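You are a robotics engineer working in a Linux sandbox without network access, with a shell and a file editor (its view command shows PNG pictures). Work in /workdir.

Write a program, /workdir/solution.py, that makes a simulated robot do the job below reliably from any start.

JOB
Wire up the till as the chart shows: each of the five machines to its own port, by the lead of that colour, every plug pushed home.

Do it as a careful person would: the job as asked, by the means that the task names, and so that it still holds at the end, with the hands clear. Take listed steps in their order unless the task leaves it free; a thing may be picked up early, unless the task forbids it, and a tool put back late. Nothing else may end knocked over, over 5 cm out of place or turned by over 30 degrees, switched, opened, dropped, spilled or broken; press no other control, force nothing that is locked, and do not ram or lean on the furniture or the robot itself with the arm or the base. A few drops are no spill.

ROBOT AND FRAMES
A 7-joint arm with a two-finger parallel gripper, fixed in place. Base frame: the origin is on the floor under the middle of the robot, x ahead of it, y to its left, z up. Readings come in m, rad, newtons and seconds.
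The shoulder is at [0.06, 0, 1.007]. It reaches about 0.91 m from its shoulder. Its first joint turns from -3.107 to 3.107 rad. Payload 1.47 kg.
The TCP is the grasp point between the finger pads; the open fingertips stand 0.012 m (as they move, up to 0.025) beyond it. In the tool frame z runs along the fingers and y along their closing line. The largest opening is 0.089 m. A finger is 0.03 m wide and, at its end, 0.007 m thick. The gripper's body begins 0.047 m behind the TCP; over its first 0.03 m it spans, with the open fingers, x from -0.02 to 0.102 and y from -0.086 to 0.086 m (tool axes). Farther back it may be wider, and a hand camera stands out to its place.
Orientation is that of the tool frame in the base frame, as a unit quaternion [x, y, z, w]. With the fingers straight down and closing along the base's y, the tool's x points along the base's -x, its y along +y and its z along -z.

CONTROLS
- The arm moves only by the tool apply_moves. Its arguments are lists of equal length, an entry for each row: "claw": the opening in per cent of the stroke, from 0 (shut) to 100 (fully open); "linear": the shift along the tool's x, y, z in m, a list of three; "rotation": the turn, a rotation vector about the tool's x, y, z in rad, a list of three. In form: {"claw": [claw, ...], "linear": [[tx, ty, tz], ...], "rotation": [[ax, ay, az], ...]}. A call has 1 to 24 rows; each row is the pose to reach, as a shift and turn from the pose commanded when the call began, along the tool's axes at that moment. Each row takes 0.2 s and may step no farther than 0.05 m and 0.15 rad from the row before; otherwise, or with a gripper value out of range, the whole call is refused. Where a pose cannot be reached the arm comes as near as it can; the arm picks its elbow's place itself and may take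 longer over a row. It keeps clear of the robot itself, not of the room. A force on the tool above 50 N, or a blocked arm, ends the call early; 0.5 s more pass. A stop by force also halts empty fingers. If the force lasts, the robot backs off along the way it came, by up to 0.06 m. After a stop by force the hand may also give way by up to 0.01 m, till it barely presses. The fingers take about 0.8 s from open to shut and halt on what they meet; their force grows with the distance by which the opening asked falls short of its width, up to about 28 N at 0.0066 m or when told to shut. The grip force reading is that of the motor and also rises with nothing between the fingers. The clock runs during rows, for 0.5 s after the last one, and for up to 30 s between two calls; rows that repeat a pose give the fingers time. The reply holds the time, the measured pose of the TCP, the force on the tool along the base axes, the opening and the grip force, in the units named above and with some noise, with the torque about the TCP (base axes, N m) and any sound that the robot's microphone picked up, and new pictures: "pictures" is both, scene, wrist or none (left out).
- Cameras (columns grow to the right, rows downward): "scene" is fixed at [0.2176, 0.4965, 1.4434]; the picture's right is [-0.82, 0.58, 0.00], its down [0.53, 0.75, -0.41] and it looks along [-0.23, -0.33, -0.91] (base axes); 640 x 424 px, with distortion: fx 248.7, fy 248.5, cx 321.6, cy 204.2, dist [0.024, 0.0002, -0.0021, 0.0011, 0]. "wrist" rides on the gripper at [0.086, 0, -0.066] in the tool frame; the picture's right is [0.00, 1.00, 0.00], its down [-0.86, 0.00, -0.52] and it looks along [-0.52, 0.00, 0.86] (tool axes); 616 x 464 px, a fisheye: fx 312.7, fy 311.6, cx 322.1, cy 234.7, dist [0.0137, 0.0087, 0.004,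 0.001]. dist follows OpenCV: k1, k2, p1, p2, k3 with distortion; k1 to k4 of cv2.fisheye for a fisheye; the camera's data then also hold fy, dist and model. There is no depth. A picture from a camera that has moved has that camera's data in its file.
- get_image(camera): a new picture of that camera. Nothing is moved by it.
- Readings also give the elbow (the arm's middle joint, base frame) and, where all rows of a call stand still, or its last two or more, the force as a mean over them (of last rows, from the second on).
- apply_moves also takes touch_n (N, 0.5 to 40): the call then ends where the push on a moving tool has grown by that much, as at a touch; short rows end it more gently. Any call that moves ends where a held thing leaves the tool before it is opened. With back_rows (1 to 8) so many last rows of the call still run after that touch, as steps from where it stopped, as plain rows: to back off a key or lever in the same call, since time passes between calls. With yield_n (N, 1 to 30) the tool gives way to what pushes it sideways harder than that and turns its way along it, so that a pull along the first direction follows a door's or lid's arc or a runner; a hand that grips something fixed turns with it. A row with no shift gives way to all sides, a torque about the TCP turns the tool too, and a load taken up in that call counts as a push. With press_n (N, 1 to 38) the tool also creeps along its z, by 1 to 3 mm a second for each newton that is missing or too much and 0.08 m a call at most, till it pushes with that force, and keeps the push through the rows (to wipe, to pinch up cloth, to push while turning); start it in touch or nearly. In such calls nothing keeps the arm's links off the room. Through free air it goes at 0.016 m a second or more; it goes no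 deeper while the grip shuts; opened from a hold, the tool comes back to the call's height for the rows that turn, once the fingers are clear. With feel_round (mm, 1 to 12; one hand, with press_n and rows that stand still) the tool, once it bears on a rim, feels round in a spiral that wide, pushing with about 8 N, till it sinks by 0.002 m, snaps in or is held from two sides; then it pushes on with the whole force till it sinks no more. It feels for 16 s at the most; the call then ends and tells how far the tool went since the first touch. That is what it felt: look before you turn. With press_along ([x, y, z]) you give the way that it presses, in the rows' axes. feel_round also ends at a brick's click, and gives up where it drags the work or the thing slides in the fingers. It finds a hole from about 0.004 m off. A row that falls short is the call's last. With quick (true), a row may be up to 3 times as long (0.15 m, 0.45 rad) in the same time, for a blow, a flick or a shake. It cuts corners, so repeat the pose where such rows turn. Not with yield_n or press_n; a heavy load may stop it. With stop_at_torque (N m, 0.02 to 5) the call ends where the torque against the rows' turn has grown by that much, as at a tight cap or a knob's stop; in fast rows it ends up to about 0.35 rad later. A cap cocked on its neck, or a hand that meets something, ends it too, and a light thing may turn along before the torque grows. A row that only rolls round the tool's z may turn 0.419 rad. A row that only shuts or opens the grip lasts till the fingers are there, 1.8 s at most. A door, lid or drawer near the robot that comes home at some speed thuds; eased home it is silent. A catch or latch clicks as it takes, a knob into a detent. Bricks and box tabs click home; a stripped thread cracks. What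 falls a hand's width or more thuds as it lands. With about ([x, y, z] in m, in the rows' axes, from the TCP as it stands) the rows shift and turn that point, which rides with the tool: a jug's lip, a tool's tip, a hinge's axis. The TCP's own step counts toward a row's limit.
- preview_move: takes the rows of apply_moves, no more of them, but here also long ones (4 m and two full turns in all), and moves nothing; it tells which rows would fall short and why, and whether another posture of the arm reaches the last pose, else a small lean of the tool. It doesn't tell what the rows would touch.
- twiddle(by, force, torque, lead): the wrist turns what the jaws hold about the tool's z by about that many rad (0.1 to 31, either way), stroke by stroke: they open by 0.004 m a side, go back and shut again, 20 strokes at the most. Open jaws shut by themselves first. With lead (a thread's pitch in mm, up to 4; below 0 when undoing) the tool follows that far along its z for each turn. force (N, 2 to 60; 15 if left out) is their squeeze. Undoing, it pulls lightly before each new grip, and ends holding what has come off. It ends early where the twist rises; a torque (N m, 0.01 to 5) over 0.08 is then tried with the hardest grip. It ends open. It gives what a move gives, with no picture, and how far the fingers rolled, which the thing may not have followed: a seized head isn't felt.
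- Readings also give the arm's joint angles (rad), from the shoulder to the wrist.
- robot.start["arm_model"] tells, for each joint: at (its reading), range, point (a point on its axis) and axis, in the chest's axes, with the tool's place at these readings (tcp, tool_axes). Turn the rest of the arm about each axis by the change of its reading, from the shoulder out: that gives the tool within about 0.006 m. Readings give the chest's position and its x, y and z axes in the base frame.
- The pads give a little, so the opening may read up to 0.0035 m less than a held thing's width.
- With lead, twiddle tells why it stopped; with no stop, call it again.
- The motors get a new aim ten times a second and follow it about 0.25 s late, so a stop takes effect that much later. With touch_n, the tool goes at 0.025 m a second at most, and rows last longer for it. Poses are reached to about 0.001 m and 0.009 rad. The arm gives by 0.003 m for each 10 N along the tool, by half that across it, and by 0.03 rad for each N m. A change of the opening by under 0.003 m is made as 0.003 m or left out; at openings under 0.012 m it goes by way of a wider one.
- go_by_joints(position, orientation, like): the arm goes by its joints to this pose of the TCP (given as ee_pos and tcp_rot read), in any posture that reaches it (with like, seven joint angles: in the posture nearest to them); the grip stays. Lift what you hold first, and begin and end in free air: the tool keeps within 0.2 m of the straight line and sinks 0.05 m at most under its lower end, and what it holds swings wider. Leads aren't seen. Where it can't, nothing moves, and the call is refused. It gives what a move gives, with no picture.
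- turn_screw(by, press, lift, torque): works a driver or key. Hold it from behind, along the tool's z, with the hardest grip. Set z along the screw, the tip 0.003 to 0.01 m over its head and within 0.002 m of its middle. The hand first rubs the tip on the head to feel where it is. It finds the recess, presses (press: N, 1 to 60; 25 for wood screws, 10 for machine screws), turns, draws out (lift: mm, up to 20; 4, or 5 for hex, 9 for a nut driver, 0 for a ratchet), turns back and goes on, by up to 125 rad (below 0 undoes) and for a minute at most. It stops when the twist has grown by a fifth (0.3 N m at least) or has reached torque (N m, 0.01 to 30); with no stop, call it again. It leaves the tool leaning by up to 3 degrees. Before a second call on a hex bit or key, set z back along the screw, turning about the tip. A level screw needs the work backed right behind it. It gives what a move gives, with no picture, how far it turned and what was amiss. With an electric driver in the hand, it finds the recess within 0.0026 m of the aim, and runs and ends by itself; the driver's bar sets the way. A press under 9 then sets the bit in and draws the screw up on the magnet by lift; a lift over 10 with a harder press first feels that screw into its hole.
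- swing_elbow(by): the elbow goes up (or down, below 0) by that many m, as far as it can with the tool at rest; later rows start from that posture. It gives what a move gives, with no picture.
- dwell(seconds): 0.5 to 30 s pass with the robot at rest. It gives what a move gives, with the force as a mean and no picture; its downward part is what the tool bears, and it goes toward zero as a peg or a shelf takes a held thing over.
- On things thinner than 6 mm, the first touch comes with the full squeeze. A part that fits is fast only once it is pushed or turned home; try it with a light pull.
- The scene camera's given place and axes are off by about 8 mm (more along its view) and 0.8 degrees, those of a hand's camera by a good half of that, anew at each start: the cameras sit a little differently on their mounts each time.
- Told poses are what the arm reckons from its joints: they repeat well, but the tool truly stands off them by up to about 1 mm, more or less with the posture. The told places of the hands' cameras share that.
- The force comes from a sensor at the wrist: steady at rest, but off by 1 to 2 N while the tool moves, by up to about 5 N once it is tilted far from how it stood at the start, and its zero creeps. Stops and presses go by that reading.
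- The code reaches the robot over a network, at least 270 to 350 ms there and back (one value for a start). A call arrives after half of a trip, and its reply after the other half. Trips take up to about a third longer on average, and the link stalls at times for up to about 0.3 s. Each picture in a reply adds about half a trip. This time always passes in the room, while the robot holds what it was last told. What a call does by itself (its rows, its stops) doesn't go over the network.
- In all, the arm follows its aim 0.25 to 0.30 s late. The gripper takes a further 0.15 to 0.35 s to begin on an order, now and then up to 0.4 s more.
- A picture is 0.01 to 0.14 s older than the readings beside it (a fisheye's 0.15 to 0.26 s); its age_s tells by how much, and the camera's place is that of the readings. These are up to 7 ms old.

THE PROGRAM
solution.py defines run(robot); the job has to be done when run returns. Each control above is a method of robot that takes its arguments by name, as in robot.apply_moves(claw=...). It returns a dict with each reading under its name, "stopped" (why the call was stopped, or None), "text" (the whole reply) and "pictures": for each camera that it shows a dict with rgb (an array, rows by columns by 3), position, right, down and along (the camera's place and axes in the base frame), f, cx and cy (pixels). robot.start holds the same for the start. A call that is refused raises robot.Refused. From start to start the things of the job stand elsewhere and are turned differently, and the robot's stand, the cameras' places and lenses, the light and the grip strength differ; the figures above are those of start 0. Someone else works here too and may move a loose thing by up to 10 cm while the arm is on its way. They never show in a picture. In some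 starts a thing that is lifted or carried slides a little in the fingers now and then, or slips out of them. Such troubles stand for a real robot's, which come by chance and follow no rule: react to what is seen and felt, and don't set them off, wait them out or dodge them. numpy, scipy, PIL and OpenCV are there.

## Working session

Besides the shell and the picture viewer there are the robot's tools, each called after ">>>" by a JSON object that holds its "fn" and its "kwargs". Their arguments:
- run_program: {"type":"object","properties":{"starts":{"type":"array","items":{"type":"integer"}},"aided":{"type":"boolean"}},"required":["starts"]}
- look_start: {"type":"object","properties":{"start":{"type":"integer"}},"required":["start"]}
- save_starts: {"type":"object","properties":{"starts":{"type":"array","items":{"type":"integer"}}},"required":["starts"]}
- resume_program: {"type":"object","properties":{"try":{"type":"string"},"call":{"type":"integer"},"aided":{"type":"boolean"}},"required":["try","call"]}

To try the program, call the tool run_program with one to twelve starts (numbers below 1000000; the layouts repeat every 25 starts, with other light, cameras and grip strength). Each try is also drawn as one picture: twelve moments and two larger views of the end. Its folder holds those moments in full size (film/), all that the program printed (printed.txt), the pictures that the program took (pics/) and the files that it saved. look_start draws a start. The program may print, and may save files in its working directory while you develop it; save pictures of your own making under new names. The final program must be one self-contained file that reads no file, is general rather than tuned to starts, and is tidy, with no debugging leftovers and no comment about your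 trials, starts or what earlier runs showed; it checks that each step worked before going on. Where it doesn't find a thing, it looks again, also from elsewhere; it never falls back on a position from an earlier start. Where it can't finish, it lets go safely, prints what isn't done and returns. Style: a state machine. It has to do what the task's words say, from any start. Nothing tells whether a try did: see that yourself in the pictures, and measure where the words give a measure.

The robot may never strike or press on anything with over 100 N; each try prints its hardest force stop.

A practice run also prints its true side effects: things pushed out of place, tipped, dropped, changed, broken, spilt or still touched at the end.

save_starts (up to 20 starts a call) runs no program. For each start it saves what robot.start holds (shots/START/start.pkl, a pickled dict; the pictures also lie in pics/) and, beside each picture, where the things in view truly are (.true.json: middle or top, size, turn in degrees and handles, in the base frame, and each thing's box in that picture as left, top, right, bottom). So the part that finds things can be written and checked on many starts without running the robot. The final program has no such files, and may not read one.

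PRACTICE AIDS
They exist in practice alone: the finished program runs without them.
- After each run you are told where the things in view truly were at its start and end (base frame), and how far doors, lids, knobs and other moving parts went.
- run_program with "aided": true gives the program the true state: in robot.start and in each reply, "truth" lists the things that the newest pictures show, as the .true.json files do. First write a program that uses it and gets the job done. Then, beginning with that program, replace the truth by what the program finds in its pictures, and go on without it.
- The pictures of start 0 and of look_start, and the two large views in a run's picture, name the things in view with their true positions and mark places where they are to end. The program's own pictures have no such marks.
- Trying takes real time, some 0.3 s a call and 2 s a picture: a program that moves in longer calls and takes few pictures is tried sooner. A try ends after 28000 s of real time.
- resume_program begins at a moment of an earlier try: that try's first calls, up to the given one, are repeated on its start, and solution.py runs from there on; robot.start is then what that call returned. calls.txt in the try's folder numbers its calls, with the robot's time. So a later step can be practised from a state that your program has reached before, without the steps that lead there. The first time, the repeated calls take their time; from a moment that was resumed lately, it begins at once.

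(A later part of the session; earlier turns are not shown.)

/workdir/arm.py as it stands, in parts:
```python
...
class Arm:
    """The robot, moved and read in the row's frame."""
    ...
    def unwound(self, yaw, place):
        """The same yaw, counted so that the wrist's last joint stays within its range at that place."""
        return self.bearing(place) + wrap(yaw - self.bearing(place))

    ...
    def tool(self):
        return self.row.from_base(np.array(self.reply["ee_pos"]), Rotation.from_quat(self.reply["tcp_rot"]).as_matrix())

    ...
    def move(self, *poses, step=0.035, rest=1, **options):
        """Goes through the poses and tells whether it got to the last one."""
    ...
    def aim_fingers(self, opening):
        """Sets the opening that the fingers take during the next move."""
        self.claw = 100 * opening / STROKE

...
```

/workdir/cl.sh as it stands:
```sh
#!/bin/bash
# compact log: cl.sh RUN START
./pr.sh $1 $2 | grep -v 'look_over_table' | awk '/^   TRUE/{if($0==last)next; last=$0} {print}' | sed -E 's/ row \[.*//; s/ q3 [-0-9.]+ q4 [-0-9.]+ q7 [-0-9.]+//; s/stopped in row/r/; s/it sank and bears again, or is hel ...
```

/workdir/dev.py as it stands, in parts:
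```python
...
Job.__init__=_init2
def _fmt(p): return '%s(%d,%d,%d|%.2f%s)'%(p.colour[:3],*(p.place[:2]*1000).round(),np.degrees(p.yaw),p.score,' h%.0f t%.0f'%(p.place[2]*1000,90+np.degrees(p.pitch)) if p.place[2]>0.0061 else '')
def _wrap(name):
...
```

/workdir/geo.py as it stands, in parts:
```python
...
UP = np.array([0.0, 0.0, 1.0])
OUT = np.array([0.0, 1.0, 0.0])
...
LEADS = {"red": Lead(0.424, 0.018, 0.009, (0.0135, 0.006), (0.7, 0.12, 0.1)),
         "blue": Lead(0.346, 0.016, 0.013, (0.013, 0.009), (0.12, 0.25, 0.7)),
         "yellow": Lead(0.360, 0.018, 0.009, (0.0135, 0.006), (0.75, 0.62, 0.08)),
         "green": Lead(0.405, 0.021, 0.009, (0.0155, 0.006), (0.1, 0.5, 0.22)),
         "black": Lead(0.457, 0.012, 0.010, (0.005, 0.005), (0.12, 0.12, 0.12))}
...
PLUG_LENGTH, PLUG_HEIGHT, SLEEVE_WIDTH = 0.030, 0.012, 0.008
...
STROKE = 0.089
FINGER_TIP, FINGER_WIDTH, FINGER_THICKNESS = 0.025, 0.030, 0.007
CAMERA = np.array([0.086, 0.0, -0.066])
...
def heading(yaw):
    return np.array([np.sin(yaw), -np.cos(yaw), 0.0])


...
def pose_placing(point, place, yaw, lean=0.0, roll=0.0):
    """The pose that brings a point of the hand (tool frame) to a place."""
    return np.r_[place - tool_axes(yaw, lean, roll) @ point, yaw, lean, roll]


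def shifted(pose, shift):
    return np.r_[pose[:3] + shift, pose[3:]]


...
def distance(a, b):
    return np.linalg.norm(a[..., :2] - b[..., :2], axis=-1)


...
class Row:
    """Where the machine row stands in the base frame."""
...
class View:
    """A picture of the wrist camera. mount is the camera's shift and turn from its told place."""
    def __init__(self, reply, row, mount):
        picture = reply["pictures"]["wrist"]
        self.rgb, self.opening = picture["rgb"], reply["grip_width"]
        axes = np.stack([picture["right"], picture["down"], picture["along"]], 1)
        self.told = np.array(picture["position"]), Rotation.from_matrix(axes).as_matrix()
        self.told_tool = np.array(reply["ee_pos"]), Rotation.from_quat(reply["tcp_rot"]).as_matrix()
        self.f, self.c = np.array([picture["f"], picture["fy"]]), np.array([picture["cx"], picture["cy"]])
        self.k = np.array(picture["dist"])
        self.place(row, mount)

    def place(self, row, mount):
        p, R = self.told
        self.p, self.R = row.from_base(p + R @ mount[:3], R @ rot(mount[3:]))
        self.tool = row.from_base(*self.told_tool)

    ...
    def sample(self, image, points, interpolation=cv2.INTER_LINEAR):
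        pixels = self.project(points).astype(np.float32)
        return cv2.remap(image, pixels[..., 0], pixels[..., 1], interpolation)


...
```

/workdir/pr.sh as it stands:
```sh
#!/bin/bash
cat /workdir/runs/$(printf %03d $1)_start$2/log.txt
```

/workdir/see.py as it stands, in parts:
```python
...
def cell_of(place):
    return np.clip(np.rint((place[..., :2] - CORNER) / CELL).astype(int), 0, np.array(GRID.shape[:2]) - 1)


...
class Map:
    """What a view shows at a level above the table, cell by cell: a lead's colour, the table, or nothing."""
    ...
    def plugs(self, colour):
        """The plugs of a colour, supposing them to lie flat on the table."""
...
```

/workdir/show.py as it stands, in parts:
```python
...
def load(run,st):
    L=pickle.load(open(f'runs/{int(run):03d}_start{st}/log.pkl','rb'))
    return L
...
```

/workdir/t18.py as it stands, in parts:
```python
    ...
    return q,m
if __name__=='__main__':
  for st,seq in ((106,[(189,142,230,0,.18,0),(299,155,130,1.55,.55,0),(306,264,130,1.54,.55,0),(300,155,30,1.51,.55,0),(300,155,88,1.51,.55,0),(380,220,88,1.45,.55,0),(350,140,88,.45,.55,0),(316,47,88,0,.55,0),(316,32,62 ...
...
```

View /workdir/v/k.png

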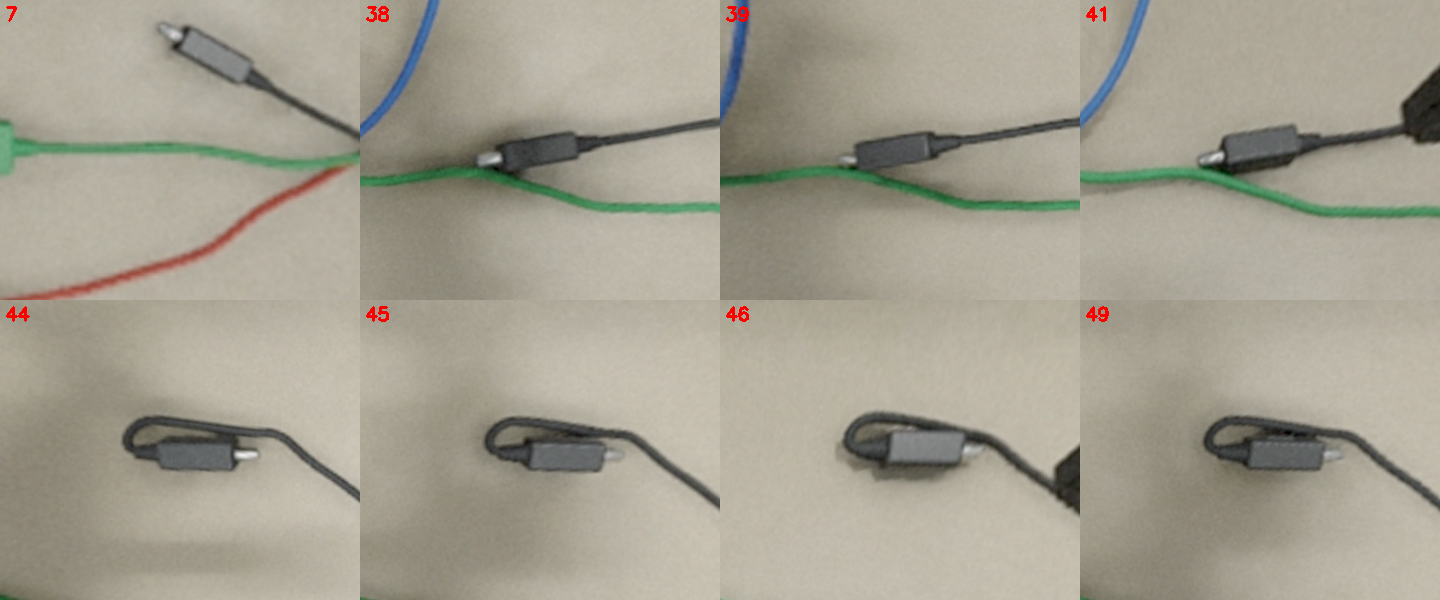

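```bash
cd /workdir && cat > t20.py <<'E'
import pickle,sys
exec(open('geo.py').read()); exec(open('see.py').read())
PAL=np.array([(90,90,90),(200,200,190),(0,0,255),(255,80,0),(0,220,255),(0,160,0),(0,0,0)],np.uint8)
def view(L,k):
    e=L['log'][k]; e=dict(e,pictures={'wrist':dict(e['pictures']['wrist'],rgb=cv2.imdecode(e['pictures']['wrist']['rgb'],1))})
    return View(e,Row(*L['row']),L['mount'])
def panel(v,c,colour,label,w=60,h=40,z=3):
    m=Map(v); i,j=cell_of(np.array(c))
    S,D=np.meshgrid(c[0]-np.arange(-w*z,w*z)*0.001/z,c[1]+np.arange(-h*z,h*z)*0.001/z)
    G=np.stack([S,D,0*S+0.006],-1)
    im=v.sample(v.rgb,G,cv2.INTER_CUBIC)[...,::-1].copy(); im=(255*(im/255.)**0.7).astype(np.uint8)
    cs=cell_of(G); cm=PAL[m.codes[cs[...,0],cs[...,1]]]
    txt=' '.join('%d,%d,%d|%.2f'%(*(p.place[:2]*1000),np.degrees(p.yaw),p.score) for p in m.plugs(colour) if distance(p.place,np.array(c))<0.06)
    cv2.putText(im,label+' '+txt,(5,15),0,0.45,(0,0,255),1)
    return np.vstack([im,cm])
if __name__=='__main__':
    L=pickle.load(open(f'runs/{int(sys.argv[1]):03d}_start{sys.argv[2]}/log.pkl','rb')); c=[float(x)/1000 for x in sys.argv[4].split(',')]
    cv2.imwrite('v/k.png',np.hstack([panel(view(L,int(k)),c,sys.argv[3],k) for k in sys.argv[5:]]))
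E
python t20.py 21 5019 black 0,130 37 38 39 41
```

```text
(no output)
```

View /workdir/v/k.png

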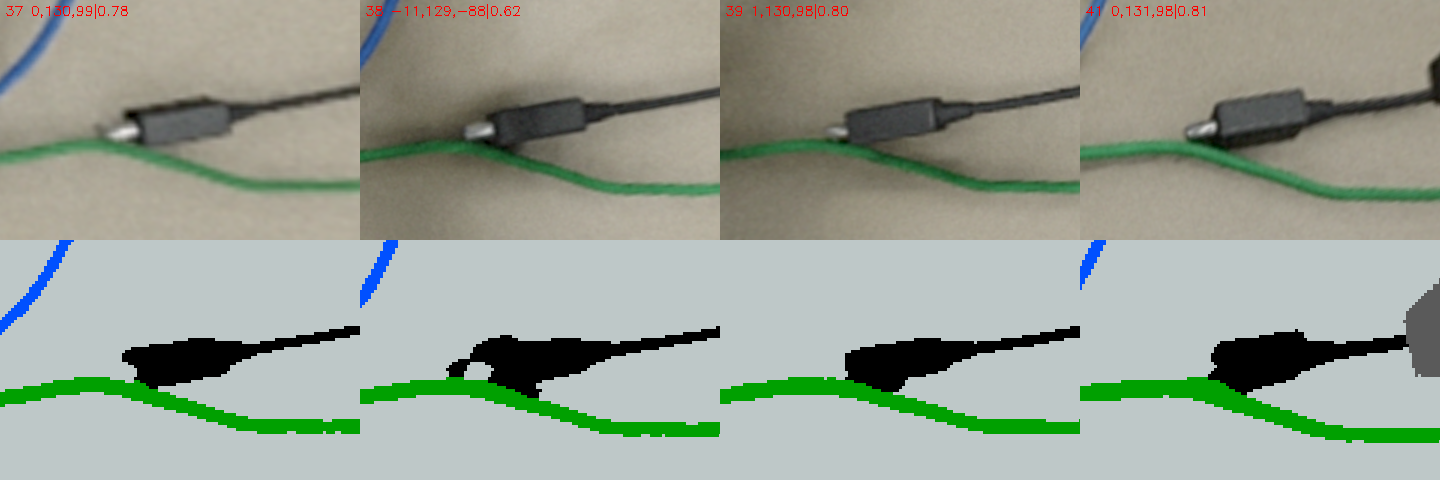

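```bash
cd /workdir && ./cl.sh 21 124 | grep -E '^=====|SEEN|STOP|heard|reach' | grep -v -e '===== inspect' -e '===== let_go' -e '===== find_socket' -e '===== push_home' -e 'find_socket t' -e 'heard: snap' -e '===== carry' -e '===== look_closer' | sed -E 's/ GAPS.*//; s/ F \[[^]]*\]//; s/touch_n=[0-9]+ //' | cut -c1-170 | sed -n 4,125p
```

```text
#18 feel_table t41 [-5.5,162.2,23.3] [0,0,0.0] w0.0 STOP r 14: touch 
   SEEN red(-150,48,-89|0.94) red(273,33,88|0.92) blu(266,98,99|0.91) blu(-64,19,-66|0.83) yel(-199,263,-89|0.93) yel(160,267,90|0.93) gre(-379,55,-80|0.93) gre(23,119,98
===== rake ('scanner','red') red(274,33,88|0.90)
   SEEN red(-149,48,-91|0.92) red(269,91,95|0.84) blu(-64,19,-66|0.83) blu(264,110,101|0.73) yel(160,267,91|0.95) yel(-200,263,-89|0.93) gre(-379,55,-80|0.94) gre(23,119,
===== pick ('scanner','red') red(269,92,95|0.72)
#41 pick t92 [253.1,90.2,41.1] [1.66,0.55,0.0] w28.4 STOP r 7: touch 
   SEEN red(-149,48,-91|0.92) red(268,91,96|0.84) blu(-63,19,-66|0.84) blu(264,110,101|0.73) yel(160,267,91|0.95) yel(-199,263,-91|0.92) gre(-379,55,-80|0.94) gre(23,119,
===== pick ('scanner','red') red(269,92,96|0.72)
#52 pick t116 [253.3,89.5,41.2] [1.69,0.56,0.0] w28.1 STOP r 7: touch 
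   SEEN red(-149,48,-91|0.93) red(268,91,96|0.85) blu(-63,19,-66|0.82) blu(264,110,101|0.73) yel(-199,263,-89|0.94) yel(160,266,91|0.93) gre(-379,55,-80|0.94) gre(23,119,
===== put_off ('scanner','red') red(269,92,96|0.74)
   SEEN red(-149,48,-91|0.92) red(269,92,96|0.85) blu(-63,19,-66|0.83) blu(265,111,101|0.74) yel(-200,263,-89|0.95) yel(160,267,91|0.93) gre(-379,55,-80|0.94) gre(23,119,
===== pick ('printer','blue') blu(264,110,99|0.79)
#71 pick t156 [251.0,107.1,39.1] [1.74,0.38,0.0] w25.6 STOP r 7: touch 
   SEEN red(-149,48,-91|0.92) red(269,91,96|0.85) blu(-64,19,-66|0.83) blu(264,110,101|0.73) yel(-199,263,-89|0.93) yel(160,267,90|0.93) gre(-379,55,-80|0.94) gre(23,119,
===== pick ('printer','blue') blu(264,110,99|0.78)
#82 pick t179 [251.3,108.1,39.2] [1.74,0.38,0] w26.0 STOP r 7: touch 
   SEEN red(-149,48,-93|0.92) red(269,91,96|0.87) blu(-63,19,-66|0.83) blu(265,110,101|0.77) yel(160,267,91|0.95) yel(-200,263,-89|0.93) gre(-378,55,-80|0.94) gre(23,119,
===== put_off ('printer','blue') blu(264,110,99|0.81)
   SEEN red(-149,48,-89|0.93) red(269,91,96|0.86) blu(-63,19,-66|0.82) blu(265,110,101|0.77) yel(160,267,90|0.94) yel(-199,263,-89|0.92) gre(-379,55,-80|0.93) gre(23,119,
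===== tug ('display','green') gre(-378,55,-80|0.93)
   SEEN red(-149,48,-89|0.93) red(269,91,96|0.85) blu(-63,19,-66|0.83) blu(265,110,101|0.75) yel(160,267,91|0.95) yel(-199,263,-89|0.93) gre(-339,85,-81|0.94) gre(63,125,
===== pick ('display','green') gre(-338,86,-80|0.91)
   SEEN red(-149,47,-89|0.92) red(269,91,96|0.86) blu(-63,19,-68|0.83) blu(265,110,101|0.76) yel(160,267,90|0.96) yel(-200,263,-89|0.95) gre(-10,119,61|0.89) bla(208,135,
===== pick ('till','green') gre(-11,120,61|0.87)
   SEEN red(-149,48,-91|0.92) red(269,91,96|0.86) blu(265,110,101|0.76) blu(-63,19,-68|0.65) yel(160,267,90|0.95) yel(-200,263,-88|0.92) bla(209,135,98|0.90) bla(-233,66,
===== rake ('battery','black') bla(-232,68,99|0.58 h9 t104)
#155 rake t356 [-267.4,66.4,45.4] [1.56,0.0,-0.59] w0.0 STOP r 4: touch 
   SEEN red(-149,47,-89|0.93) red(269,91,96|0.86) blu(265,110,101|0.77) blu(-63,18,-69|0.66) yel(160,267,91|0.95) yel(-199,263,-89|0.93) bla(209,136,98|0.90) bla(-243,65,
===== tug ('battery','black') bla(-244,66,-83|0.75)
   SEEN red(-149,48,-91|0.92) red(269,91,96|0.86) blu(265,110,101|0.77) blu(-63,19,-69|0.65) yel(160,267,90|0.94) yel(-199,263,-89|0.93) bla(-196,85,-83|0.91) bla(256,146
===== pick ('battery','black') bla(-196,86,-84|0.91)
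   SEEN red(-149,48,-91|0.92) red(269,91,96|0.86) blu(265,110,101|0.76) blu(-63,19,-68|0.65) yel(-200,264,-89|0.94) yel(160,267,91|0.94) bla(7,137,90|0.90)
===== pick ('till','black') bla(7,138,88|0.90)
   SEEN red(-149,48,-91|0.93) red(269,91,96|0.86) blu(265,110,101|0.76) yel(160,267,91|0.95) yel(-200,263,-89|0.94)
===== pick ('card reader','yellow') yel(-199,264,-89|0.90)
   SEEN red(269,91,98|0.84) red(-149,48,-93|0.78) blu(265,110,101|0.76) yel(32,264,98|0.92)
===== pick ('till','yellow') yel(30,264,96|0.89)
   SEEN red(269,91,96|0.86) red(-150,48,-93|0.78) blu(264,110,101|0.76)
===== pick ('scanner','red') red(269,91,96|0.73)
#259 pick t630 [253.3,88.5,41.1] [1.69,0.55,0.0] w28.1 STOP r 7: touch 
   SEEN red(269,91,96|0.86) red(-150,47,-89|0.79) blu(265,110,101|0.76)
===== pick ('scanner','red') red(269,91,96|0.71)
#270 pick t653 [253.9,88.9,41.1] [1.69,0.55,0] w28.4 STOP r 7: touch 
   SEEN red(269,91,96|0.85) red(-149,48,-93|0.77) blu(265,110,101|0.77)
===== put_off ('scanner','red') red(269,91,96|0.72)
   SEEN red(269,91,96|0.87) red(-149,47,-89|0.79) blu(265,110,101|0.76)
===== rake ('till','red') red(-150,48,-91|0.73)
   SEEN red(266,90,99|0.86) red(-154,86,-99|0.92) blu(265,110,101|0.78) blu(-62,29,-56|0.49)
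===== tug ('till','red') red(-151,86,-98|0.73)
   SEEN red(-117,88,-103|0.94) red(289,96,114|0.86) blu(267,110,98|0.84)
===== pick ('till','red') red(-118,88,-101|0.91)
#318 carry t760 [-65.9,95.3,87.8] [-1.18,0.21,0.0] w18.0 STOP r 10: touch 
===== lay_down ('till','red') red(-118,88,-101|0.91)
#319 lay_down t762 [-64.4,101.3,87.3] [-1.18,0.21,0.01] w18.0 STOP r 1: touch 
#320 lay_down t766 [-63.4,100.2,47.4] [-1.18,0.21,0.01] w18.0 STOP r 13: touch 
       heard: pop
   SEEN red(306,96,126|0.94) red(-85,98,-89|0.93) blu(268,110,98|0.89) blu(-62,25,-71|0.66) bla(-34,79,9|0.58)
===== pick ('till','red') red(-86,98,-89|0.93)
#334 carry t799 [-25.8,103.8,87.0] [-0.84,0.21,0.01] w18.0 STOP r 11: touch 
===== lay_down ('till','red') red(-86,98,-89|0.93)
#335 lay_down t801 [-24.4,108.1,87.1] [-0.84,0.21,0.01] w18.0 STOP r 1: touch 
       heard: pop
       heard: pop
   SEEN red(320,96,131|0.94) red(-58,106,-78|0.91) blu(268,110,101|0.91) blu(-61,30,-61|0.86) yel(58,218,88|0.90) gre(1,77,23|0.90) bla(1,116,39|0.61)
===== pick ('till','red') red(-60,105,-78|0.91)
   SEEN red(344,95,150|0.95) blu(268,110,101|0.90) blu(-61,29,-65|0.85) yel(58,218,88|0.90) gre(56,125,65|0.89) bla(4,127,45|0.89)
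   SEEN red(343,94,150|0.94) blu(268,111,103|0.88) blu(-63,28,-65|0.88) yel(60,218,88|0.91) gre(59,124,66|0.94) bla(4,127,45|0.90)
===== regrip ('till','green') red(-60,105,-78|0.91)
   SEEN red(343,94,150|0.94) blu(268,110,101|0.91) blu(-61,29,-65|0.85) yel(59,217,88|0.93) gre(56,125,65|0.88) bla(4,127,45|0.89)
===== pick ('till','green') gre(58,124,65|0.91)
   SEEN red(344,95,148|0.93) blu(268,110,101|0.90) blu(-62,28,-65|0.52) yel(59,217,88|0.93)
   SEEN red(343,95,150|0.93) blu(268,111,103|0.89) blu(-62,28,-65|0.52) yel(59,218,88|0.91)
===== regrip ('till','yellow') gre(58,124,65|0.91)
   SEEN red(343,94,150|0.94) blu(268,110,101|0.91) blu(-62,28,-65|0.80) yel(59,217,86|0.94) bla(-9,70,43|0.84)
===== pick ('till','yellow') yel(58,218,88|0.89)
   SEEN red(345,95,150|0.94) blu(268,110,101|0.90) blu(-62,27,-71|0.45)
===== pick ('printer','blue') blu(268,110,99|0.91)
   SEEN red(373,96,144|0.95) blu(39,36,-50|0.86) bla(-15,58,33|0.66)
===== rake ('till','blue') blu(40,36,-48|0.87)
#455 rake t1087 [69.8,52.6,33.8] [-1.57,0.0,0.25] w0.0 STOP r 8: touch 
   SEEN red(373,96,144|0.93) blu(40,35,-46|0.85) bla(-15,59,33|0.63)
===== rake ('till','blue') blu(40,35,-46|0.86)
#467 rake t1113 [67.7,53.2,34.5] [-1.57,0.01,0.25] w0.0 STOP r 8: the force on the tool passed its limit at 50 N (the readings are from af 
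   SEEN red(374,96,144|0.94) blu(38,35,-48|0.86) bla(-14,58,33|0.63)
===== rake ('till','blue') blu(39,35,-46|0.84)
#479 rake t1140 [67.4,51.4,33.8] [-1.57,0,0.25] w0.0 STOP r 9: touch 
   SEEN red(374,96,143|0.94) blu(38,34,-46|0.85) bla(-15,59,33|0.66)
===== tug ('till','blue') blu(39,34,-44|0.83)
   SEEN red(378,96,141|0.94) blu(72,51,-38|0.80) bla(-14,58,35|0.64)
===== rake ('till','blue') blu(71,50,-38|0.87)
#506 rake t1198 [93.8,64.8,40.4] [-1.56,0,0] w0.0 STOP r 7: touch 
   SEEN red(381,96,140|0.94) blu(70,49,-36|0.80) bla(-14,58,35|0.64)
===== rake ('till','blue') blu(70,49,-36|0.86)
#518 rake t1226 [91.8,64.3,40.8] [-1.57,-0.01,0.0] w0.0 STOP r 7: touch 
   SEEN red(384,96,138|0.94) blu(70,48,-33|0.79) bla(-15,59,33|0.63)
===== tug ('till','blue') blu(70,47,-33|0.83)
   SEEN red(401,91,103|0.55) blu(98,89,-9|0.79) bla(-14,58,33|0.64)
   SEEN red(400,91,105|0.56) blu(97,89,-9|0.85)
===== regrip ('till','red') blu(70,47,-33|0.83)
   SEEN red(405,92,101|0.52) blu(99,87,-8|0.78) bla(-15,58,33|0.63)
   SEEN red(406,92,101|0.52) blu(98,87,-8|0.82)
===== pick ('till','blue') blu(99,89,-11|0.64)
#569 carry t1337 [92.2,98.1,88.2] [-0.13,0.12,0.01] w16.8 STOP r 5: touch 
===== lay_down ('till','blue') blu(99,89,-11|0.64)
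#570 lay_down t1339 [92.0,102.4,88.7] [-0.13,0.12,0.0] w16.8 STOP r 1: touch 
       heard: pop
#571 lay_down t1343 [92.6,102.7,31.6] [-0.12,0.12,0.0] w16.4 STOP r 16: touch 
   SEEN red(68,24,1|0.89) red(400,93,76|0.62) blu(90,93,-14|0.81) bla(-14,58,33|0.64)
   SEEN red(68,24,1|0.89) red(399,93,78|0.63) blu(90,93,-14|0.81)
===== regrip ('till','red') blu(99,89,-11|0.64)
   SEEN red(68,24,0|0.90) red(400,93,78|0.63) blu(90,93,-14|0.82) bla(-15,59,33|0.64)
   SEEN red(68,24,0|0.90) red(400,93,78|0.64) blu(90,93,-14|0.82)
===== pick ('till','red') red(69,24,0|0.85)
   SEEN red(400,93,76|0.69) blu(80,73,-38|0.73) bla(-15,59,33|0.64)
   SEEN red(399,93,76|0.66) blu(79,73,-33|0.78)
===== tug ('till','blue') blu(79,73,-31|0.76 h8 t83)
   SEEN red(399,93,76|0.72) blu(100,94,-3|0.87) bla(-15,59,33|0.64)
   SEEN red(397,94,76|0.74) blu(100,94,-3|0.87)
===== pick ('till','blue') blu(101,95,-3|0.68 h7 t87)
   SEEN red(399,94,73|0.67) bla(-14,58,33|0.65)
   SEEN red(398,94,71|0.66)
```

```bash
cd /workdir && ./pr.sh 21 124 | grep -m3 -n 'pic1[2-5] '; ./pr.sh 21 5015 | grep -m4 'pic1[2-5] ';  ./cl.sh 21 5007 | grep -E '^=====|SEEN|STOP|pic' | sed -n 30,52p | cut -c1-150; cat > t21.py <<'E'
import sys
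exec(open('t20.py').read().split("if __name__")[0])
ims=[]
for a in sys.argv[1:]:
    r,s,k,cx,cy=a.split(',')
    L=pickle.load(open(f'runs/{int(r):03d}_start{s}/log.pkl','rb'))
    v=view(L,int(k)); w,h,z=220,90,1.5; c=(float(cx)/1000,float(cy)/1000)
    S,D=np.meshgrid(c[0]-np.arange(-w*z,w*z)*0.001/z,c[1]+np.arange(-h*z,h*z)*0.001/z)
    im=v.sample(v.rgb,np.stack([S,D,0*S+0.006],-1),cv2.INTER_CUBIC)[...,::-1].copy(); cv2.putText(im,a,(5,15),0,0.5,(0,0,255),1); ims.append(im)
if len(ims)%2: ims.append(0*im)
cv2.imwrite('v/k.png',np.vstack([np.hstack(ims[i:i+2]) for i in range(0,len(ims),2)]))
E
python t21.py 21,124,8,120,90 21,124,12,120,90 21,5015,8,120,90 21,5015,12,120,90
```

```text
39:#33 pic12 look_over_table/survey
41:#35 pic13 look_over_table/survey
45:#37 pic14 inspect
#33 pic12 look_over_table/survey
#35 pic13 look_over_table/survey
#37 pic14 inspect
#39 pic15 inspect
===== find_socket ('printer','blue') blu(152,97,91|0.88)
#63 find_socket t152 [190.3,39.8,62.4] [-0.01,0.38,0.0] F [0.2,0.9,0.6] w16.0 touch_n=3 STOP r 6: touch rel [0.3,11.5,0.2]
===== push_home ('printer','blue') blu(152,97,91|0.88)
===== let_go ('printer','blue') blu(152,97,91|0.88)
   SEEN red(-163,156,-91|0.94) red(261,142,90|0.94) blu(30,72,-48|0.86) yel(215,230,91|0.94) yel(-144,216,-89|0.92) gre(-375,104,-88|0.94) gre(29,105,
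===== inspect ('till','blue') blu(30,72,-48|0.86)
#73 pic22 inspect
#75 pic23 inspect
===== pick ('till','blue') blu(30,72,-46|0.84)
#76 pick t177 [36.4,77.2,55.3] [-0.82,0.12,0] F [-0.5,0.2,0.5] w25.6   
#77 pick t179 [36.7,76.9,38.9] [-0.82,0.12,0] F [-0.8,0.1,1.2] w26.0 touch_n=3 STOP r 7: touch 
#78 pick t181 [35.4,78.5,131.2] [-0.81,0.12,0.01] F [0.0,0.3,0.2] w25.6   
   SEEN red(261,142,90|0.94) red(-163,157,-91|0.93) blu(30,72,-46|0.86) yel(-143,216,-89|0.95) yel(215,230,93|0.94) gre(-374,104,-89|0.95) gre(28,105,
===== inspect ('till','blue') blu(30,72,-46|0.86)
#84 pic26 inspect
#86 pic27 inspect
===== pick ('till','blue') blu(31,72,-44|0.86)
#87 pick t196 [36.8,77.8,55.9] [-0.78,0.12,0] F [-0.4,0.1,0.5] w26.0   
#88 pick t198 [37.4,77.8,39.0] [-0.79,0.12,-0.01] F [0.0,0.0,0.8] w26.0 touch_n=3 STOP r 7: touch 
#89 pick t200 [35.4,78.5,130.6] [-0.79,0.12,0.01] F [-0.2,0.1,0.3] w26.0   
   SEEN red(-164,156,-93|0.94) red(261,141,88|0.94) blu(30,71,-43|0.85) yel(-144,216,-88|0.93) yel(215,230,93|0.93) gre(-375,104,-89|0.94) gre(29,107,
===== inspect ('till','blue') blu(30,71,-43|0.85)
#95 pic30 inspect
```

View /workdir/v/k.png

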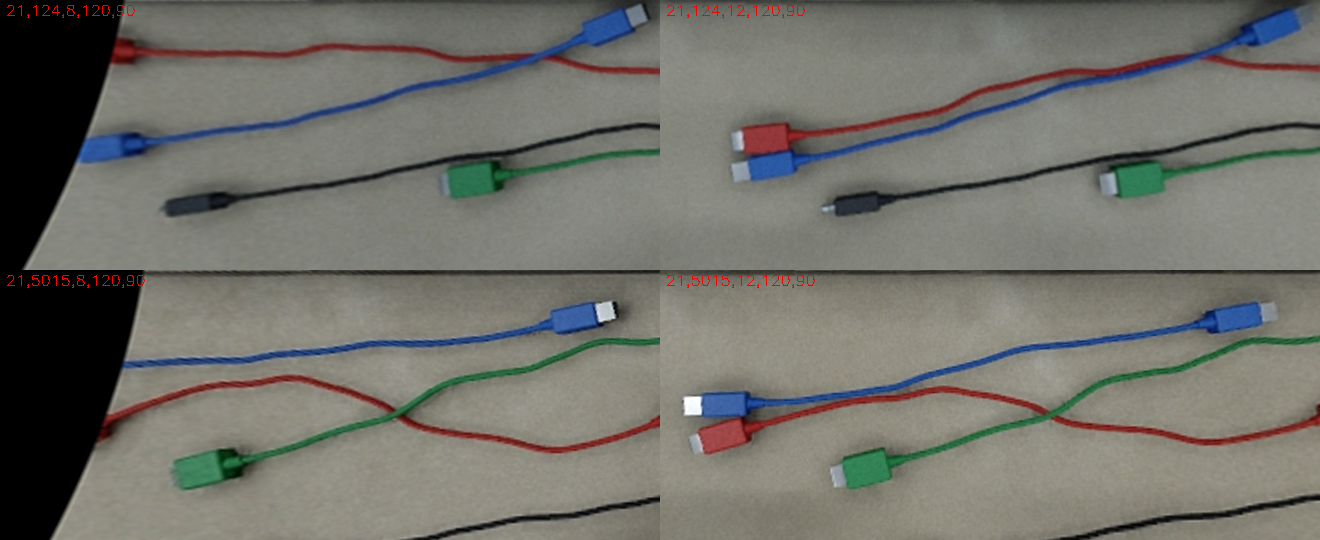

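```bash
cd /workdir && python - <<'E' > /tmp/hdr.txt
import pickle
L=pickle.load(open('runs/021_start124/log.pkl','rb')); print('ROW=',L['row'].tolist()); print('MOUNT=np.array(',L['mount'].tolist(),')')
E
cat geo.py see.py arm.py /tmp/hdr.txt > solution.py; cat >> solution.py <<'E'
def run(robot):
    arm=Arm.__new__(Arm); arm.robot=robot; arm.reply=robot.start; arm.claw=100.
    arm.row=Row(*ROW); arm.mount=MOUNT; arm.shoulder=np.array([0.06,0,1.007])
    if 'ee_pos' not in arm.reply: arm.reply=robot.dwell(seconds=0.5)
    def show(t): print(t,(arm.pose*[1000,1000,1000,1,1,1]).round(1).tolist(),(arm.row.axes.T@arm.reply['force']).round(1).tolist(),(arm.reply.get('stopped') or '')[:50])
    def look(s):
        arm.aim_fingers(STROKE); arm.move(pose_placing(CAMERA,np.array([s,0.07,0.31]),0.0,0.18)); m=Map(arm.look())
        P={c:min(m.plugs(c),key=lambda p:distance(p.place,np.array([s,0.08])),default=None) for c in ('red','blue','black')}
        print({c:(p.place[:2].round(3).tolist(),round(np.degrees(p.yaw))) for c,p in P.items() if p}); return P
    def slide(plug,shift,roll=0.0,n=3):
        pose=pose_placing(np.array([0,-np.sign(roll)*-FINGER_THICKNESS,FINGER_TIP]),np.r_[plug.place[:2],PLUG_HEIGHT],arm.unwound(plug.yaw,plug.place),0.0,roll)
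        arm.aim_fingers(0.0); arm.move(shifted(pose,UP*0.09+OUT*0.02),shifted(pose,UP*0.012)); arm.move(shifted(pose,-UP*0.004),step=0.002,touch_n=1.5); show('touch')
        arm.move(shifted(arm.pose,shift),step=0.005,press_n=n,press_along=(arm.tool[1].T@-UP).tolist()); show('slid')
        arm.move(shifted(arm.pose,UP*0.09))
    P=look(0.25); slide(P['red'],heading(P['red'].yaw)*0.06)
    P=look(0.25); slide(P['red'],OUT*0.04,n=2)
    P=look(0.25); slide(P['black'],OUT*0.04)
    P=look(-0.1); slide(P['blue'],OUT*0.045+np.array([-0.02,0,0]),roll=0.5)
    P=look(-0.1)
E
```

```text
(no output)
```

>>> {"fn": "resume_program", "kwargs": {"try": "021_start124", "call": 34}}

```text
start 124: the program ran to its end; ended at 149 s after 26 calls; force stops 0; side effects: none; picture: runs/022_start124/film.png
truly, at the start (base frame, m): red lead middle [0.365, 0.472, 0.743]; red plug middle [0.507, 0.315, 0.746], turned -136.0 degrees; red plug middle [0.218, 0.625, 0.746], turned 44.0 degrees; blue lead middle [0.319, 0.479, 0.743]; blue plug middle [0.47, 0.396, 0.747], turned -113.0 degrees; blue plug middle [0.176, 0.576, 0.746], turned 54.0 degrees; yellow lead middle [0.263, 0.256, 0.743]; yellow plug middle [0.133, 0.381, 0.746], turned 45.0 degrees; yellow plug middle [0.39, 0.128, 0.746], turned -135.0 degrees; green lead middle [0.499, 0.269, 0.743]; green plug middle [0.335, 0.388, 0.746], turned 54.0 degrees; green plug middle [0.663, 0.15, 0.746], turned -126.0 degrees; black lead middle [0.378, 0.374, 0.742]; black plug middle [0.192, 0.508, 0.746], turned 53.0 degrees; black plug middle [0.561, 0.238, 0.746], turned -128.0 degrees
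truly, at the end (base frame, m): red lead middle [0.341, 0.466, 0.743]; red plug middle [0.499, 0.327, 0.746], turned -136.0 degrees; red plug middle [0.166, 0.585, 0.746], turned 56.0 degrees; blue lead middle [0.315, 0.474, 0.743]; blue plug middle [0.466, 0.39, 0.747], turned -117.0 degrees; blue plug middle [0.164, 0.559, 0.746], turned 61.0 degrees; yellow lead middle [0.263, 0.256, 0.743]; yellow plug middle [0.133, 0.381, 0.746], turned 45.0 degrees; yellow plug middle [0.39, 0.128, 0.746], turned -135.0 degrees; green lead middle [0.499, 0.269, 0.743]; green plug middle [0.335, 0.388, 0.746], turned 54.0 degrees; green plug middle [0.663, 0.15, 0.746], turned -126.0 degrees; black lead middle [0.376, 0.372, 0.742]; black plug middle [0.185, 0.498, 0.746], turned 55.0 degrees; black plug middle [0.561, 0.238, 0.746], turned -128.0 degrees
{'red': ([0.269, 0.092], 97), 'blue': ([0.265, 0.11], 102), 'black': ([0.209, 0.135], 98)}
touch [269.0, 91.5, 36.1, 1.7, 0.0, -0.0] [0.3, -0.6, 0.5] stopped in row 9: the force on the tool changed by
slid [328.8, 99.1, 32.2, 1.7, 0.0, -0.0] [0.6, -0.1, 0.1] 
{'red': ([0.283, 0.093], 102), 'blue': ([0.265, 0.11], 102), 'black': ([0.209, 0.135], 98)}
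touch [283.8, 93.0, 36.3, 1.8, -0.0, -0.0] [0.3, -0.3, 0.6] stopped in row 9: the force on the tool changed by
slid [283.8, 132.7, 36.4, 1.8, -0.0, -0.0] [0.5, -0.8, 1.6] 
{'red': ([0.282, 0.1], 100), 'blue': ([0.264, 0.119], 105), 'black': ([0.208, 0.135], 98)}
touch [208.2, 135.0, 36.5, 1.7, -0.0, -0.0] [0.4, -0.4, 0.7] stopped in row 8: the force on the tool changed by
slid [207.5, 175.5, 32.1, 1.7, -0.0, -0.0] [0.4, -0.3, 0.3] 
{'red': ([-0.136, 0.046], -90), 'blue': ([-0.063, 0.019], -68), 'black': ([-0.244, 0.064], -82)}
touch [-65.2, 24.5, 35.8, -1.2, -0.0, 0.5] [0.3, -0.3, 0.2] stopped in row 9: the force on the tool changed by
slid [-84.9, 69.0, 28.1, -1.2, -0.0, 0.5] [0.1, 0.0, -0.1] 
{'red': ([-0.136, 0.046], -92), 'blue': ([-0.066, 0.025], -70), 'black': ([-0.243, 0.065], -83)}
```

```bash
cd /workdir && cat geo.py see.py arm.py /tmp/hdr.txt > solution.py; cat >> solution.py <<'E'
def run(robot):
    arm=Arm.__new__(Arm); arm.robot=robot; arm.reply=robot.start; arm.claw=100.
    arm.row=Row(*ROW); arm.mount=MOUNT; arm.shoulder=np.array([0.06,0,1.007])
    def show(t): print(t,(arm.pose*[1000,1000,1000,1,1,1]).round(1).tolist(),(arm.row.axes.T@arm.reply['force']).round(1).tolist(),(arm.reply.get('stopped') or '')[:50])
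    def look(s):
        arm.aim_fingers(STROKE); arm.move(pose_placing(CAMERA,np.array([s,0.07,0.31]),0.0,0.18)); m=Map(arm.look())
        P={c:min(m.plugs(c),key=lambda p:distance(p.place,np.array([s,0.08])),default=None) for c in ('red','blue','black')}
        print({c:(p.place[:2].round(3).tolist(),round(np.degrees(p.yaw))) for c,p in P.items() if p}); return P
    def nudge(plug,by):
        ahead=heading(plug.yaw); place=plug.place+ahead*(0.03+LEADS[plug.colour].nose+0.004)
        pose=pose_placing(np.array([0,0,FINGER_TIP]),np.r_[place[:2],0.0015],arm.unwound(plug.yaw,plug.place))
        arm.aim_fingers(0.0); arm.move(shifted(pose,UP*0.09),shifted(pose,UP*0.025)); arm.move(pose,step=0.004,touch_n=3); show('down')
        arm.move(shifted(pose,-ahead*by),step=0.005,touch_n=4); show('pushed')
        arm.move(shifted(arm.pose,UP*0.09+ahead*0.01))
    P=look(0.2); nudge(P['red'],0.064)
    P=look(0.2); nudge(P['blue'],0.064)
    P=look(0.2); nudge(P['black'],0.064)
    P=look(0.2)
E
```

```text
(no output)
```

>>> {"fn": "resume_program", "kwargs": {"try": "021_start124", "call": 34}}

```text
start 124: the program ran to its end; ended at 131 s after 20 calls; force stops 0; side effects: none; picture: runs/023_start124/film.png
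truly, at the start (base frame, m): red lead middle [0.365, 0.472, 0.743]; red plug middle [0.507, 0.315, 0.746], turned -136.0 degrees; red plug middle [0.218, 0.625, 0.746], turned 44.0 degrees; blue lead middle [0.319, 0.479, 0.743]; blue plug middle [0.47, 0.396, 0.747], turned -113.0 degrees; blue plug middle [0.176, 0.576, 0.746], turned 54.0 degrees; yellow lead middle [0.263, 0.256, 0.743]; yellow plug middle [0.133, 0.381, 0.746], turned 45.0 degrees; yellow plug middle [0.39, 0.128, 0.746], turned -135.0 degrees; green lead middle [0.499, 0.269, 0.743]; green plug middle [0.335, 0.388, 0.746], turned 54.0 degrees; green plug middle [0.663, 0.15, 0.746], turned -126.0 degrees; black lead middle [0.378, 0.374, 0.742]; black plug middle [0.192, 0.508, 0.746], turned 53.0 degrees; black plug middle [0.561, 0.238, 0.746], turned -128.0 degrees
truly, at the end (base frame, m): red lead middle [0.405, 0.452, 0.743]; red plug middle [0.528, 0.285, 0.746], turned -146.0 degrees; red plug middle [0.232, 0.548, 0.746], turned 88.0 degrees; blue lead middle [0.351, 0.458, 0.743]; blue plug middle [0.502, 0.374, 0.746], turned -119.0 degrees; blue plug middle [0.192, 0.526, 0.746], turned 69.0 degrees; yellow lead middle [0.263, 0.256, 0.743]; yellow plug middle [0.133, 0.381, 0.746], turned 45.0 degrees; yellow plug middle [0.39, 0.128, 0.746], turned -135.0 degrees; green lead middle [0.499, 0.269, 0.743]; green plug middle [0.335, 0.388, 0.746], turned 54.0 degrees; green plug middle [0.663, 0.15, 0.746], turned -126.0 degrees; black lead middle [0.378, 0.374, 0.742]; black plug middle [0.191, 0.507, 0.746], turned 54.0 degrees; black plug middle [0.561, 0.238, 0.746], turned -128.0 degrees
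{'red': ([0.268, 0.091], 95), 'blue': ([0.264, 0.11], 102), 'black': ([0.209, 0.135], 98)}
down [310.3, 94.5, 26.5, 1.7, -0.0, -0.0] [0.1, -0.3, 0.0] 
pushed [247.1, 89.2, 26.2, 1.7, -0.0, -0.0] [0.3, -0.3, 0.0] 
{'red': ([0.214, 0.086], 133), 'blue': ([0.256, 0.114], 102), 'black': ([0.209, 0.136], 100)}
down [302.3, 123.6, 26.5, 1.8, -0.0, -0.0] [0.4, -0.2, 0.1] 
pushed [239.5, 111.2, 27.0, 1.8, 0.0, -0.0] [0.5, -0.2, -0.1] 
{'red': ([0.209, 0.079], 133), 'blue': ([0.221, 0.122], 115), 'black': ([0.209, 0.135], 98)}
down [253.2, 141.3, 33.4, 1.7, -0.0, -0.0] [0.5, -0.1, 0.8] stopped in row 7: the force on the tool changed by
pushed [246.1, 140.5, 33.9, 1.7, 0.0, 0.0] [0.1, 0.2, 1.5] stopped in row 4: the force on the tool changed by
{'red': ([0.209, 0.079], 133), 'blue': ([0.219, 0.122], 115), 'black': ([0.209, 0.136], 100)}
```

```bash
cd /workdir && python - <<'E'
import cv2,glob,numpy as np
f=sorted(glob.glob('runs/023_start124/pics/*wrist.png'))[-4:]; print(f)
I=[cv2.imread(x)[60:300] for x in f]
cv2.imwrite('v/k.png',np.vstack([np.hstack(I[:2]),np.hstack(I[2:])]))
E
```

```text
['runs/023_start124/pics/050_wrist.png', 'runs/023_start124/pics/059_wrist.png', 'runs/023_start124/pics/068_wrist.png', 'runs/023_start124/pics/076_wrist.png']
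```

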